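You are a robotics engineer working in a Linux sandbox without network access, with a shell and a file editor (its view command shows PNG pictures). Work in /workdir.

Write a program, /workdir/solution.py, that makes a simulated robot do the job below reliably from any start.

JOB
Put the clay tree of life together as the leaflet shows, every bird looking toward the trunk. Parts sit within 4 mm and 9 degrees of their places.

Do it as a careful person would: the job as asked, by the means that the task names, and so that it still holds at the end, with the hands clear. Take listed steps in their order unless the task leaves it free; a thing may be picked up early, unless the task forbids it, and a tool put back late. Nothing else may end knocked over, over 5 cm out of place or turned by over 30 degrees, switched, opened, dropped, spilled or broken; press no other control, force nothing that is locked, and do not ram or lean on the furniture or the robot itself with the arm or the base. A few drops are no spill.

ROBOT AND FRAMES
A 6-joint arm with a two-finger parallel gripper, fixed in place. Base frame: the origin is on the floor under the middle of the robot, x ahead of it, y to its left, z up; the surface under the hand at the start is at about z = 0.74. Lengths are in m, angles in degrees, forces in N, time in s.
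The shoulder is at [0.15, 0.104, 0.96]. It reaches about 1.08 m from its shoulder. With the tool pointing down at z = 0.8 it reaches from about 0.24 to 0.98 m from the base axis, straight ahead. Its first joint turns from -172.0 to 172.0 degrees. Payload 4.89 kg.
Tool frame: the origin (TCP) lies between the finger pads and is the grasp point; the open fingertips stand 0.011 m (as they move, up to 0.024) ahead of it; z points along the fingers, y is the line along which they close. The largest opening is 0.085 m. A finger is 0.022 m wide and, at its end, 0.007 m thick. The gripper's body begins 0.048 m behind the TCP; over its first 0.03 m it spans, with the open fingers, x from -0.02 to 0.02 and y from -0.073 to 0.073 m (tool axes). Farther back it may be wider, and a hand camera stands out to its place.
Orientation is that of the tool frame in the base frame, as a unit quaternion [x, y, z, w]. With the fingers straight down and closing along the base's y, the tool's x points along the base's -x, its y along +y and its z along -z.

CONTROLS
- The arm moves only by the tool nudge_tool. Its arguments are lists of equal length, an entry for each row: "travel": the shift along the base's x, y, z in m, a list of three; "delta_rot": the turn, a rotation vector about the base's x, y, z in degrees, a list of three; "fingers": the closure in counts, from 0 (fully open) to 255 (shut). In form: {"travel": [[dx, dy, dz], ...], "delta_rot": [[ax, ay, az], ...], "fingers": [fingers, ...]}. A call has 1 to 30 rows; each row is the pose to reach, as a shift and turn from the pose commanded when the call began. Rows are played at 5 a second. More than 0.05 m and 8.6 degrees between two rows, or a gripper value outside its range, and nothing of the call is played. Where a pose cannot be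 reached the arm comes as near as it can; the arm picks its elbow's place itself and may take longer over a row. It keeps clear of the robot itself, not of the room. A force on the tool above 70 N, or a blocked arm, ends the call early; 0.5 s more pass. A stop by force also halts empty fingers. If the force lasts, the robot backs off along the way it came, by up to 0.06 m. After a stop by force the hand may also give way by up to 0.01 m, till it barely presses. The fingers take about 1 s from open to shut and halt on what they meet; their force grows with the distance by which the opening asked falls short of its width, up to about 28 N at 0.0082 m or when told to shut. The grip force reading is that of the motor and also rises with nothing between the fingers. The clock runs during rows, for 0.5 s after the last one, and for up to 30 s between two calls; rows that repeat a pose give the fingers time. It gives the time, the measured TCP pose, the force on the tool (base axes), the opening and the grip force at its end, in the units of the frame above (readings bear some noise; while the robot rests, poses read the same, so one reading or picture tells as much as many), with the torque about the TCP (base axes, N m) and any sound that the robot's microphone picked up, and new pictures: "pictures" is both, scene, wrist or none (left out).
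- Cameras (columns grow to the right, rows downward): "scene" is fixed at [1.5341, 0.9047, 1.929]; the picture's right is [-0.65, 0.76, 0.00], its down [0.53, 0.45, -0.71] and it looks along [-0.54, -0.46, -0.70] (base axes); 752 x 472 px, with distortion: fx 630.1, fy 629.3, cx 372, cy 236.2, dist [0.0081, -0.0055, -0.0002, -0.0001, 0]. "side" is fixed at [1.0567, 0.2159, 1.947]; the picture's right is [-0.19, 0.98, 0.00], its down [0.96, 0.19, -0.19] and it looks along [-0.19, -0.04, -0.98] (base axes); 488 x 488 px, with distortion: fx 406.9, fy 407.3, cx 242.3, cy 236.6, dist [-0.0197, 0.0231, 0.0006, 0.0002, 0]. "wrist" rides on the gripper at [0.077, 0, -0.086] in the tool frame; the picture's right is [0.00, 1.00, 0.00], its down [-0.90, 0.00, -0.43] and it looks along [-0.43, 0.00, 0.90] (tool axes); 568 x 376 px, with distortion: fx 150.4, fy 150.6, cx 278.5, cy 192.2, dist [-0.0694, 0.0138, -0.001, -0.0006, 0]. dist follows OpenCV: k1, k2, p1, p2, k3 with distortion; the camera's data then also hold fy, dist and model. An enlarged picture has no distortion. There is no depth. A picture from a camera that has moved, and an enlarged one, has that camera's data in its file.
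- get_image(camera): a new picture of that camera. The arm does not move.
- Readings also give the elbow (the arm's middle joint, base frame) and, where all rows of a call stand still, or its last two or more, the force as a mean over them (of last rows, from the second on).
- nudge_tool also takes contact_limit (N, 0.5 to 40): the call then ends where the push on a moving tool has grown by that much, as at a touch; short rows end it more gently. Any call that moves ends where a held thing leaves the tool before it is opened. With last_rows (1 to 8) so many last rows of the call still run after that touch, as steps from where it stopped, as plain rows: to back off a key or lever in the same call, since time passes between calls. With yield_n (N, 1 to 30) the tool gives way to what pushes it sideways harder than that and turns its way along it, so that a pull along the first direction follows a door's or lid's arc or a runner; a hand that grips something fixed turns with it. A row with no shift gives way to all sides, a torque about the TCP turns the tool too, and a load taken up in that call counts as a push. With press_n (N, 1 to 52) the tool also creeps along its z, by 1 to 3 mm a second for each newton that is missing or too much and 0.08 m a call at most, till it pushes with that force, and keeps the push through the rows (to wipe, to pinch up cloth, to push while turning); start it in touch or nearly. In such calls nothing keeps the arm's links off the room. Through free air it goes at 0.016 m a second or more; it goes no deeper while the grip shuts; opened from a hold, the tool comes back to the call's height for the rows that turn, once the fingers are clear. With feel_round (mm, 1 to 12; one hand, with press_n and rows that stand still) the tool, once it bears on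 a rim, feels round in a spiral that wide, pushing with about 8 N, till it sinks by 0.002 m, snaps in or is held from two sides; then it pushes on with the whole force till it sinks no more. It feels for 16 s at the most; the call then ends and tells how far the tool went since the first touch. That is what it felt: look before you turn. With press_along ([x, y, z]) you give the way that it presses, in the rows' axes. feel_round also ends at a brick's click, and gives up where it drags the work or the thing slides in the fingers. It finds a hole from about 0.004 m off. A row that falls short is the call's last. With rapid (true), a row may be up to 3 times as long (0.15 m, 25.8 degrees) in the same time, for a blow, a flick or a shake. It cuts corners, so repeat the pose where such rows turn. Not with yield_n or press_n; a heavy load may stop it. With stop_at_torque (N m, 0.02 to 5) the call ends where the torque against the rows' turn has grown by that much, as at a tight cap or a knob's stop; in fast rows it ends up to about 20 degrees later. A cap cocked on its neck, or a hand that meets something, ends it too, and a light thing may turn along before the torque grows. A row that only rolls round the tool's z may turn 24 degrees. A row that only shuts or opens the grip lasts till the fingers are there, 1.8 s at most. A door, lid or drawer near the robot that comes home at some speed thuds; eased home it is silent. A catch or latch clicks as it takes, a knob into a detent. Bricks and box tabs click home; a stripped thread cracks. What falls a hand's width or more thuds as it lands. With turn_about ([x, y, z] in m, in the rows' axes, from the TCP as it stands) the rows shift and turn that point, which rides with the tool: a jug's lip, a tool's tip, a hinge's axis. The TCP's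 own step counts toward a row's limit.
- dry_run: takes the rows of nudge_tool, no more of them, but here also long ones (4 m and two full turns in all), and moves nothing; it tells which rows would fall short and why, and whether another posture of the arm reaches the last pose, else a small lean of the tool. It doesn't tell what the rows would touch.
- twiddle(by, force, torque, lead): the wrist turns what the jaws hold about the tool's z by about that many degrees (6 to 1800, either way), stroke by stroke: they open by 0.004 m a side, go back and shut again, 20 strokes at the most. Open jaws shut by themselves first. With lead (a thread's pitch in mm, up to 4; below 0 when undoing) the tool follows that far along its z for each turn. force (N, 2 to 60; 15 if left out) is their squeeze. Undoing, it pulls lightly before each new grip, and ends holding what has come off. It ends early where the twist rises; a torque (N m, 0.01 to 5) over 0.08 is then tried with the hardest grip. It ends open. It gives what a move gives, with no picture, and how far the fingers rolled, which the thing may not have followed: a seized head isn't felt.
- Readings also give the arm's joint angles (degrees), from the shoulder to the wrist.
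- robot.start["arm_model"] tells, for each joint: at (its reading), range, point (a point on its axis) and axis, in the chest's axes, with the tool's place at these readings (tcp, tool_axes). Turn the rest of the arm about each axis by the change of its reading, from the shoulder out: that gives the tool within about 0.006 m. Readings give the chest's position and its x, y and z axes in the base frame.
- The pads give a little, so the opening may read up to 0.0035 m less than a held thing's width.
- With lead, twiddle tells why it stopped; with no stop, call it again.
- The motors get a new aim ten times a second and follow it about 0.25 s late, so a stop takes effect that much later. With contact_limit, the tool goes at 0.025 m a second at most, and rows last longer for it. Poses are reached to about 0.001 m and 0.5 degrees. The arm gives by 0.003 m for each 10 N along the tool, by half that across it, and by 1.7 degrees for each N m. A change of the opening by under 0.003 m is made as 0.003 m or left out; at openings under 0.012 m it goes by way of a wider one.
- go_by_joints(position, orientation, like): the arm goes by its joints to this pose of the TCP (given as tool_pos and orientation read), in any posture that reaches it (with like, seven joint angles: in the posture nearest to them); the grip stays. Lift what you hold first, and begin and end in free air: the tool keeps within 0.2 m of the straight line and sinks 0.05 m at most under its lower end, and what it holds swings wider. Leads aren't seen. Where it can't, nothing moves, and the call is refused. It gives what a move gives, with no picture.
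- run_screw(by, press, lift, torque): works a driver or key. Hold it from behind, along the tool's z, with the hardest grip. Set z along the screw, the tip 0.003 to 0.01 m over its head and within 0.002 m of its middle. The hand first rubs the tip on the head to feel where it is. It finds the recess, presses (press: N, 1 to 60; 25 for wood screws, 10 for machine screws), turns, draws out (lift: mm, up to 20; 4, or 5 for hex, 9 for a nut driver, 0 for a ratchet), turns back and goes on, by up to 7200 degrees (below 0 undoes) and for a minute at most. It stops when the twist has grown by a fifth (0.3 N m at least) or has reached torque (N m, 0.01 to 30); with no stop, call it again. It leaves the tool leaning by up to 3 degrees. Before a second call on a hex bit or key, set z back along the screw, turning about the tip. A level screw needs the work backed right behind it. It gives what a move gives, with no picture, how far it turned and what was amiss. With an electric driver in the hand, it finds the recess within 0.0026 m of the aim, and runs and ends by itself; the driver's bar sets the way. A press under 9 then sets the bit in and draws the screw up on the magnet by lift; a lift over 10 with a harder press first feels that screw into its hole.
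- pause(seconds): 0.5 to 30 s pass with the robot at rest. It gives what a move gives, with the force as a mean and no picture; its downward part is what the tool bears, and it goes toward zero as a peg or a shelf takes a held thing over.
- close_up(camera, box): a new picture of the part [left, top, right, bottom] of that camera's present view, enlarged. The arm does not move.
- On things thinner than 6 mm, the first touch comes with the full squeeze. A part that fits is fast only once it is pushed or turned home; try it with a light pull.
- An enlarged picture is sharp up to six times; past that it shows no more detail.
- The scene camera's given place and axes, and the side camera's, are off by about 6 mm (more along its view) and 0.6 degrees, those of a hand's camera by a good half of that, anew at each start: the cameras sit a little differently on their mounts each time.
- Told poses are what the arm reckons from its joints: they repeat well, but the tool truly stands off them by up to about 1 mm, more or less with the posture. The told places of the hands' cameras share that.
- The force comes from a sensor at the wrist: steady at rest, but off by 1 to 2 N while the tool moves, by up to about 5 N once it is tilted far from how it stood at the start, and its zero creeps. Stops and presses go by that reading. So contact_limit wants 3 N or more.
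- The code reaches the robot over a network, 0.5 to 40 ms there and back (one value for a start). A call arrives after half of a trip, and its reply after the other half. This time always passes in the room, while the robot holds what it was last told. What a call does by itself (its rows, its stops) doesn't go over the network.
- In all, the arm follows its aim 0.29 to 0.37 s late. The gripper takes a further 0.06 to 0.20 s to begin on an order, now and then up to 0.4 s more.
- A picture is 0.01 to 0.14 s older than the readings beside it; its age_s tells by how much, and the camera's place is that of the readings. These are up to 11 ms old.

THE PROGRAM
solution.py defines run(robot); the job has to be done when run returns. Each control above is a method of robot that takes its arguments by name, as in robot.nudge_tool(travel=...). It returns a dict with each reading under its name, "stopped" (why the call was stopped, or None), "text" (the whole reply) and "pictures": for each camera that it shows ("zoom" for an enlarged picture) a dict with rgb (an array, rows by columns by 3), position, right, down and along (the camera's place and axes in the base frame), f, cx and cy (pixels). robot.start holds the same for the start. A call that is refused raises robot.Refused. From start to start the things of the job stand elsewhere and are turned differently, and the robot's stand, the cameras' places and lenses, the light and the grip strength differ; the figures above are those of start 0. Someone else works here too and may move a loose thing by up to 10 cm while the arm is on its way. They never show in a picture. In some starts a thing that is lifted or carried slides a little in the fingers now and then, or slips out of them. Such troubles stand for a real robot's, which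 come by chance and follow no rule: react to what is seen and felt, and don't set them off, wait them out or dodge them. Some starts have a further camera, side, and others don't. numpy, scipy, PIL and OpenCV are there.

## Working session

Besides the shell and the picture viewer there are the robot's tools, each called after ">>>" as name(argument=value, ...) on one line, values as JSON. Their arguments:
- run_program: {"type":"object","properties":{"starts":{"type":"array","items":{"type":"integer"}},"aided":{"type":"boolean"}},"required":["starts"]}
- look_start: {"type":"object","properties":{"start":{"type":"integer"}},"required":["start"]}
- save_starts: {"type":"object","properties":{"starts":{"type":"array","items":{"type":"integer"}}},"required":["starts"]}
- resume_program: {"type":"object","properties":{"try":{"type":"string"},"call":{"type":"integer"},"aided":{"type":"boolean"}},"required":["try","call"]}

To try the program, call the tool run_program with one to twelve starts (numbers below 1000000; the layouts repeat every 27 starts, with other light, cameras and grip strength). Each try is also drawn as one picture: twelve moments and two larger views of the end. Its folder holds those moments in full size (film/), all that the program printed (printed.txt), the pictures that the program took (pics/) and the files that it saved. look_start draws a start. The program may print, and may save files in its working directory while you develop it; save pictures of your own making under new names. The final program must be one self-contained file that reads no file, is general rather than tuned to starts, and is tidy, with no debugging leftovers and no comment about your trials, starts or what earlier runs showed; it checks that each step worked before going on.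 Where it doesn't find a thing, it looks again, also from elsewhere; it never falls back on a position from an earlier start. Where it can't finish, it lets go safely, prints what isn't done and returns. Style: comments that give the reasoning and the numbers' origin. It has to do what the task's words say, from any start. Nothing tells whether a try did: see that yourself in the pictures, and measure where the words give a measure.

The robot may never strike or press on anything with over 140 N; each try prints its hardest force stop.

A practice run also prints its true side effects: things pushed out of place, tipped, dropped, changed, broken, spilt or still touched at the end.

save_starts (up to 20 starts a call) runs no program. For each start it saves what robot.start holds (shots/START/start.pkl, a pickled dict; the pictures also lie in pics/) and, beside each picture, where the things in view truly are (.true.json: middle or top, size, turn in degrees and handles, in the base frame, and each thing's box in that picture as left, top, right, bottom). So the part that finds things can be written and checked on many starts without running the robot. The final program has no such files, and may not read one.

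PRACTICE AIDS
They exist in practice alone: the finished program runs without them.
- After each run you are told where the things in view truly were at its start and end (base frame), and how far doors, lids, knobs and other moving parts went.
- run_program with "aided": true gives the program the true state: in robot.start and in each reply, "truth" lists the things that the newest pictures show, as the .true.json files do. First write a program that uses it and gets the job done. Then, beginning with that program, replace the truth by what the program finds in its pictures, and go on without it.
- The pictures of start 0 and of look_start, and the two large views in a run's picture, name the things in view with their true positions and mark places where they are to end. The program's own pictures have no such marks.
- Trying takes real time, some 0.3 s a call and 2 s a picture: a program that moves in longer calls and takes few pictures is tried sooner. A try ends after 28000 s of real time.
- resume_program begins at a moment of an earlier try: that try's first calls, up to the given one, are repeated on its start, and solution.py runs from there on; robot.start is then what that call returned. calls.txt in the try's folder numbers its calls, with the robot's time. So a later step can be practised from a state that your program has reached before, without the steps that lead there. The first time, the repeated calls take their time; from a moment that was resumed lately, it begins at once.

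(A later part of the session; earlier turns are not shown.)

>>> run_program(starts=[183,399,179,372])

```text
start 183: the program ran to its end; ended at 1288 s after 622 calls; force stops 0; side effects: none; picture: runs/035_start183/film.png
truly, at the start (base frame, m): tree foot middle [0.728, 0.175, 0.781], turned 90.0 degrees; short trunk piece middle [0.776, 0.009, 0.783], turned 82.0 degrees; long bough middle [0.646, -0.08, 0.775], turned 90.0 degrees; clay flower middle [0.615, 0.11, 0.774], turned -86.0 degrees; clay bird middle [0.947, 0.177, 0.76], turned -66.0 degrees; candle cup middle [0.883, 0.05, 0.767], turned -13.0 degrees; short candle middle [0.853, 0.13, 0.785], turned 90.0 degrees; clay flower middle [0.809, -0.152, 0.774], turned -37.0 degrees; clay bird middle [0.858, -0.097, 0.772], turned -45.0 degrees; candle cup middle [0.823, 0.527, 0.767], turned 65.0 degrees; short candle middle [0.853, 0.22, 0.785], turned 90.0 degrees; tall trunk piece middle [0.833, 0.349, 0.791], turned 96.0 degrees; short bough middle [0.646, 0.4, 0.775], turned 90.0 degrees; clay flower middle [0.755, 0.35, 0.774], turned -126.0 degrees; clay bird middle [0.915, 0.344, 0.772], turned -63.0 degrees; clay flower middle [0.897, 0.406, 0.774], turned 17.0 degrees
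truly, at the end (base frame, m): tree foot middle [0.728, 0.175, 0.781], turned 90.0 degrees; short trunk piece middle [0.728, 0.175, 0.825], turned 90.0 degrees; long bough middle [0.728, 0.175, 0.862], turned 89.0 degrees; clay flower middle [0.729, 0.223, 0.885], turned -91.0 degrees; clay bird middle [0.729, 0.267, 0.883], turned -91.0 degrees; candle cup middle [0.727, 0.04, 0.878], turned 94.0 degrees; short candle middle [0.853, 0.13, 0.785], turned 90.0 degrees; clay flower middle [0.727, 0.127, 0.885], turned 89.0 degrees; clay bird middle [0.727, 0.083, 0.883], turned 89.0 degrees; candle cup middle [0.73, 0.31, 0.878], turned -27.0 degrees; short candle middle [0.727, 0.04, 0.911], turned 9.0 degrees; tall trunk piece middle [0.728, 0.175, 0.908], turned 89.0 degrees; short bough middle [0.728, 0.175, 0.954], turned 90.0 degrees; clay flower middle [0.727, 0.129, 0.977], turned -90.0 degrees; clay bird middle [0.728, 0.085, 0.975], turned 90.0 degrees; clay flower middle [0.728, 0.222, 0.977], turned -90.0 degrees
Looking again: the orange flower is no longer where it was.
Looking again: the candle is no longer where it was.
Looking again: what looked like the candle is not.
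Stopped because the candle cannot be taken. Not placed: candle.

start 399: the program ran to its end; ended at 982 s after 507 calls; force stops 0; side effects: none; picture: runs/035_start399/film.png
truly, at the start (base frame, m): tree foot middle [0.728, 0.175, 0.781], turned 90.0 degrees; short trunk piece middle [0.776, 0.009, 0.783], turned 82.0 degrees; long bough middle [0.646, -0.08, 0.775], turned 90.0 degrees; clay flower middle [0.615, 0.11, 0.774], turned -86.0 degrees; clay bird middle [0.947, 0.177, 0.76], turned -66.0 degrees; candle cup middle [0.883, 0.05, 0.767], turned -13.0 degrees; short candle middle [0.853, 0.13, 0.785], turned 90.0 degrees; clay flower middle [0.809, -0.152, 0.774], turned -37.0 degrees; clay bird middle [0.858, -0.097, 0.772], turned -46.0 degrees; candle cup middle [0.823, 0.527, 0.767], turned 65.0 degrees; short candle middle [0.853, 0.22, 0.785], turned 90.0 degrees; tall trunk piece middle [0.833, 0.349, 0.791], turned 96.0 degrees; short bough middle [0.646, 0.4, 0.775], turned 90.0 degrees; clay flower middle [0.755, 0.35, 0.774], turned -126.0 degrees; clay bird middle [0.915, 0.344, 0.772], turned -63.0 degrees; clay flower middle [0.897, 0.406, 0.774], turned 17.0 degrees
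truly, at the end (base frame, m): tree foot middle [0.728, 0.175, 0.781], turned 90.0 degrees; short trunk piece middle [0.728, 0.175, 0.825], turned 90.0 degrees; long bough middle [0.727, 0.175, 0.862], turned 90.0 degrees; clay flower middle [0.728, 0.224, 0.885], turned -90.0 degrees; clay bird middle [0.727, 0.268, 0.883], turned -90.0 degrees; candle cup middle [0.728, 0.04, 0.878], turned 62.0 degrees; short candle middle [0.728, 0.04, 0.911], turned 103.0 degrees; clay flower middle [0.728, 0.127, 0.885], turned 90.0 degrees; clay bird middle [0.728, 0.083, 0.883], turned 90.0 degrees; candle cup middle [0.727, 0.311, 0.878], turned -29.0 degrees; short candle middle [0.727, 0.311, 0.911], turned 117.0 degrees; tall trunk piece middle [0.727, 0.176, 0.908], turned 90.0 degrees; short bough middle [0.727, 0.175, 0.954], turned 90.0 degrees; clay flower middle [0.728, 0.129, 0.977], turned -89.0 degrees; clay bird middle [0.728, 0.085, 0.975], turned 90.0 degrees; clay flower middle [0.727, 0.222, 0.977], turned -90.0 degrees
Looking again: the cup is no longer where it was.
The tree is complete.

start 179: the program ran to its end; ended at 1172 s after 580 calls; force stops 0; side effects: none; picture: runs/035_start179/film.png
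truly, at the start (base frame, m): tree foot middle [0.628, 0.325, 0.781], turned 90.0 degrees; short trunk piece middle [0.817, 0.445, 0.783], turned 168.0 degrees; long bough middle [0.546, 0.07, 0.775], turned 90.0 degrees; clay flower middle [0.62, 0.181, 0.774], turned -120.0 degrees; clay bird middle [0.803, 0.037, 0.772], turned 12.0 degrees; candle cup middle [0.606, 0.063, 0.767], turned -151.0 degrees; short candle middle [0.753, 0.28, 0.785], turned 90.0 degrees; clay flower middle [0.652, 0.015, 0.774], turned 98.0 degrees; clay bird middle [0.623, -0.034, 0.772], turned 162.0 degrees; candle cup middle [0.756, 0.099, 0.767], turned -85.0 degrees; short candle middle [0.753, 0.37, 0.785], turned 90.0 degrees; tall trunk piece middle [0.771, 0.191, 0.791], turned -59.0 degrees; short bough middle [0.66, 0.562, 0.775], turned -102.0 degrees; clay flower middle [0.579, 0.679, 0.774], turned -177.0 degrees; clay bird middle [0.743, 0.467, 0.772], turned -111.0 degrees; clay flower middle [0.763, 0.601, 0.774], turned 76.0 degrees
truly, at the end (base frame, m): tree foot middle [0.628, 0.325, 0.781], turned 90.0 degrees; short trunk piece middle [0.628, 0.325, 0.825], turned 90.0 degrees; long bough middle [0.628, 0.325, 0.862], turned 90.0 degrees; clay flower middle [0.628, 0.277, 0.885], turned -89.0 degrees; clay bird middle [0.629, 0.233, 0.883], turned 90.0 degrees; candle cup middle [0.627, 0.46, 0.878], turned 125.0 degrees; short candle middle [0.629, 0.19, 0.911], turned -154.0 degrees; clay flower middle [0.628, 0.373, 0.885], turned 91.0 degrees; clay bird middle [0.627, 0.417, 0.883], turned -90.0 degrees; candle cup middle [0.629, 0.19, 0.878], turned -80.0 degrees; short candle middle [0.627, 0.461, 0.911], turned 133.0 degrees; tall trunk piece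 middle [0.628, 0.325, 0.908], turned -90.0 degrees; short bough middle [0.628, 0.326, 0.954], turned -90.0 degrees; clay flower middle [0.628, 0.372, 0.977], turned 90.0 degrees; clay bird middle [0.628, 0.416, 0.975], turned -90.0 degrees; clay flower middle [0.628, 0.28, 0.977], turned 90.0 degrees
Looking again: the candle has slid too far in the fingers.
The tree is complete.

start 372: the program ran to its end; ended at 942 s after 474 calls; force stops 0; side effects: none; picture: runs/035_start372/film.png
truly, at the start (base frame, m): tree foot middle [0.728, 0.175, 0.781], turned 90.0 degrees; short trunk piece middle [0.776, 0.009, 0.783], turned 82.0 degrees; long bough middle [0.646, -0.08, 0.775], turned 90.0 degrees; clay flower middle [0.615, 0.11, 0.774], turned -86.0 degrees; clay bird middle [0.947, 0.177, 0.76], turned -66.0 degrees; candle cup middle [0.883, 0.05, 0.767], turned -13.0 degrees; short candle middle [0.853, 0.13, 0.785], turned 90.0 degrees; clay flower middle [0.809, -0.152, 0.774], turned -37.0 degrees; clay bird middle [0.858, -0.097, 0.772], turned -46.0 degrees; candle cup middle [0.823, 0.527, 0.767], turned 65.0 degrees; short candle middle [0.853, 0.22, 0.785], turned 90.0 degrees; tall trunk piece middle [0.833, 0.349, 0.791], turned 96.0 degrees; short bough middle [0.646, 0.4, 0.775], turned 90.0 degrees; clay flower middle [0.755, 0.35, 0.774], turned -126.0 degrees; clay bird middle [0.915, 0.344, 0.772], turned -63.0 degrees; clay flower middle [0.897, 0.406, 0.774], turned 17.0 degrees
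truly, at the end (base frame, m): tree foot middle [0.728, 0.175, 0.781], turned 90.0 degrees; short trunk piece middle [0.728, 0.175, 0.825], turned 90.0 degrees; long bough middle [0.728, 0.175, 0.862], turned 90.0 degrees; clay flower middle [0.727, 0.223, 0.885], turned -90.0 degrees; clay bird middle [0.727, 0.267, 0.883], turned -90.0 degrees; candle cup middle [0.729, 0.04, 0.878], turned 53.0 degrees; short candle middle [0.729, 0.04, 0.911], turned 103.0 degrees; clay flower middle [0.728, 0.127, 0.885], turned 90.0 degrees; clay bird middle [0.728, 0.083, 0.883], turned 90.0 degrees; candle cup middle [0.727, 0.31, 0.878], turned -62.0 degrees; short candle middle [0.727, 0.311, 0.911], turned 118.0 degrees; tall trunk piece middle [0.728, 0.175, 0.908], turned 90.0 degrees; short bough middle [0.727, 0.175, 0.954], turned 90.0 degrees; clay flower middle [0.727, 0.128, 0.977], turned -90.0 degrees; clay bird middle [0.727, 0.084, 0.975], turned 90.0 degrees; clay flower middle [0.727, 0.221, 0.977], turned -90.0 degrees
The tree is complete.
```

```bash
cd /workdir; grep -n "survey\|inspect\|>> Look\|>> Stop" runs/035_start183/log.txt | cut -c1-220; echo; sed -n '/Placed the sun/,$p' runs/035_start183/log.txt | cut -c1-200; echo; grep -B8 -A12 "slid too far" runs/035_start179/log.txt | cut -c1-200
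```

```text
4:[ 219] survey v40 blue bird(0.947,0.177,0.761)0?; candle(0.866,0.201,0.766)92? MISSING []
5:[ 235] inspect v42 blue bird (0.4,-0.3,0.2)(-0.0,0.0,-0.2) tilt 0 
6:[ 246] inspect v44 candle (-9.2,10.6,10.9)(-78.0,98.4,-120.5) tilt 1 
136:[ 827] >> Looking again: the orange flower is no longer where it was.
138:[ 850] survey v114  MISSING []
195:[1088] >> Looking again: the candle is no longer where it was.
197:[1112] survey v145 candle(0.952,0.257,0.755)78? MISSING []
198:[1137] inspect v147 candle (-0.0,0.0,-0.0)(-0.0,0.0,0.0) tilt 78 what looked like the candle is not
199:[1137] >> Looking again: what looked like the candle is not.
201:[1166] survey v153 candle(0.942,0.203,0.752)84? MISSING []
202:[1193] inspect v155 candle (2.4,-1.8,53.7)(7.0,2.3,160.4) tilt 88 
214:[1260] >> Stopped because the candle cannot be taken. Not placed: candle.

[1083] >> Placed the sun.
[1083] TAKE candle at (0.853,0.129,0.786) tilt 0 cost 0.4 az 75 pitch -10 w 14 manner 0 way 90 to (0.727,0.040,0.879)
[1088]    confirm v139 (-0.0,0.0,-0.0)(0.0,-0.0,-0.0) [0.49] the candle is no longer where it was
[1088] >> Looking again: the candle is no longer where it was.
[1112] AUDIT v145 [] pink flow 0.77/308 1.0mm 0.4d; pink flow 0.88/281 1.3mm 0.2d; blue bird 0.79/304 1.1mm 0.2d; blue bird 0.80/242 1.2mm 0.2d; cup 0.98/408 1.1mm 0.9d; orange fl 0.94/413 0.5mm 0.4d;
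[1112] survey v145 candle(0.952,0.257,0.755)78? MISSING []
[1137] inspect v147 candle (-0.0,0.0,-0.0)(-0.0,0.0,0.0) tilt 78 what looked like the candle is not
[1137] >> Looking again: what looked like the candle is not.
[1166] AUDIT v153 [] pink flow 0.78/307 1.6mm 0.5d; pink flow 0.82/283 1.9mm 0.3d; blue bird 0.80/298 1.9mm 0.5d; blue bird 0.78/236 1.7mm 0.4d; cup 0.98/400 1.6mm 0.9d; orange fl 0.95/406 0.8mm 0.4d;
[1166] survey v153 candle(0.942,0.203,0.752)84? MISSING []
[1193] inspect v155 candle (2.4,-1.8,53.7)(7.0,2.3,160.4) tilt 88 
[1193] TAKE candle at (0.853,0.220,0.786) tilt 1 cost 0.6 az 165 pitch -10 w 14 manner 0 way 90 to (0.727,0.040,0.879)
[1227]    confirm v156 (0.7,0.6,0.0)(0.4,1.0,0.3) [0.9] 
[1238]    shut 14.0 F(0.2,-0.3,1.5)
[1238]    near v157 0.86/190 (0.1,0.0,0.9)(0.1,-0.6,0.2)
[1247]    load v158 (0.0,0.2,2.2)(0.3,1.5,2.6) 0.86/204 0.86/201 0.86/201 w 14.0
[1247]    refit cup v158 0.87/540 seat moved (-0.2,0.0,0.0)(-0.0,-0.0,0.4) twist -0.7
[1256]    feel from (-0.0,0.2,18.1) to (-0.3,-0.3,0.5) F(1.4,-3.0,2.6) 
[1256]    is_on v159 True gap -0.5 0.74/376 0.26/351
[1256]    straighten 1.0mm -0.43 -> -0.43 
[1260]    refit candle v160 0.91/226 moved (0.5,-0.1,0.6)(0.1,0.0,2.1) off (0.0,0.1,0.0)(0.0,0.0,2.3) twist 1.6
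[1260] >> Placed the candle.
[1260] >> Stopped because the candle cannot be taken. Not placed: candle.
[1288] cpu 316.927938761

[ 972]    refit sun v107 0.97/528 moved (-0.3,-0.1,0.2)(-0.2,0.1,0.1) off (0.1,0.1,-0.0)(-0.0,-0.0,-0.1) twist 0.3
[ 972] >> Placed the sun.
[ 972] TAKE candle at (0.753,0.280,0.786) tilt 0 cost 0.1 az 0 pitch 0 w 14 manner 0 way 90 to (0.629,0.191,0.878)
[ 978]    confirm v108 (0.3,0.1,-0.3)(0.4,-0.5,-0.0) [1.41] 
[ 988]    shut 14.0 F(0.1,1.3,0.9)
[ 988]    near v109 0.99/237 (0.3,0.2,-0.1)(-0.1,0.2,-0.1)
[ 998]    load v110 (-1.2,0.3,4.4)(0.4,-2.2,-19.1) 0.74/280 0.80/226 0.85/279 w 14.0
[ 998]    refit cup v110 0.91/515 seat moved (-0.7,0.8,-0.0)(-0.0,-0.0,1.3) twist 1.2
[ 998] >> Looking again: the candle has slid too far in the fingers.
[1000]    shut 14.0 F(-0.3,1.2,0.1)
[1027] AUDIT v116 [] pink flow 0.99/340 0.3mm 0.1d; pink flow 0.99/322 0.2mm 0.7d; blue bird 0.82/315 0.5mm 0.7d; blue bird 0.83/297 0.6mm 1.3d; cup 0.86/579 0.4mm 0.7d; cup 0.86/525 0.4mm 1.3d; orang
[1027] survey v116  MISSING []
[1034]    load v117 (-0.2,0.1,0.0)(0.0,0.1,-1.6) 0.86/273 0.86/222 0.86/221 w 14.0
[1043]    feel from (0.1,-0.3,10.5) to (0.1,-0.3,10.5) F(-0.2,1.1,0.5) stopped in row 4: the force on the tool changed by as much a
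[1048]    confirm v118 (1.9,0.3,0.0)(-0.0,-0.8,-4.6) [1.49] 
[1048] TAKE candle at (0.748,0.126,0.786) tilt 1 cost 0.1 az 0 pitch 0 w 14 manner 0 way 90 to (0.629,0.191,0.878)
[1052]    confirm v119 (0.2,-0.1,0.0)(-0.2,0.1,1.0) [1.48] 
[1062]    shut 14.0 F(-0.4,0.9,-0.2)
[1062]    near v120 1.00/328 (-0.3,0.0,0.3)(-0.0,-0.3,0.2)
[1068]    load v121 (-0.3,0.4,0.0)(0.6,-0.5,1.7) 0.78/277 0.74/233 0.85/284 w 14.0
[1068]    refit cup v121 0.92/512 seat moved (-0.7,0.5,0.0)(-0.0,-0.0,0.7) twist 2.8
```

```bash
cd /workdir/dev; export OMP_NUM_THREADS=1 OPENBLAS_NUM_THREADS=1; python rv.py 3 035_start179:110,110r,121 035_start183:139,139r,155
```

```text
(no output)
```

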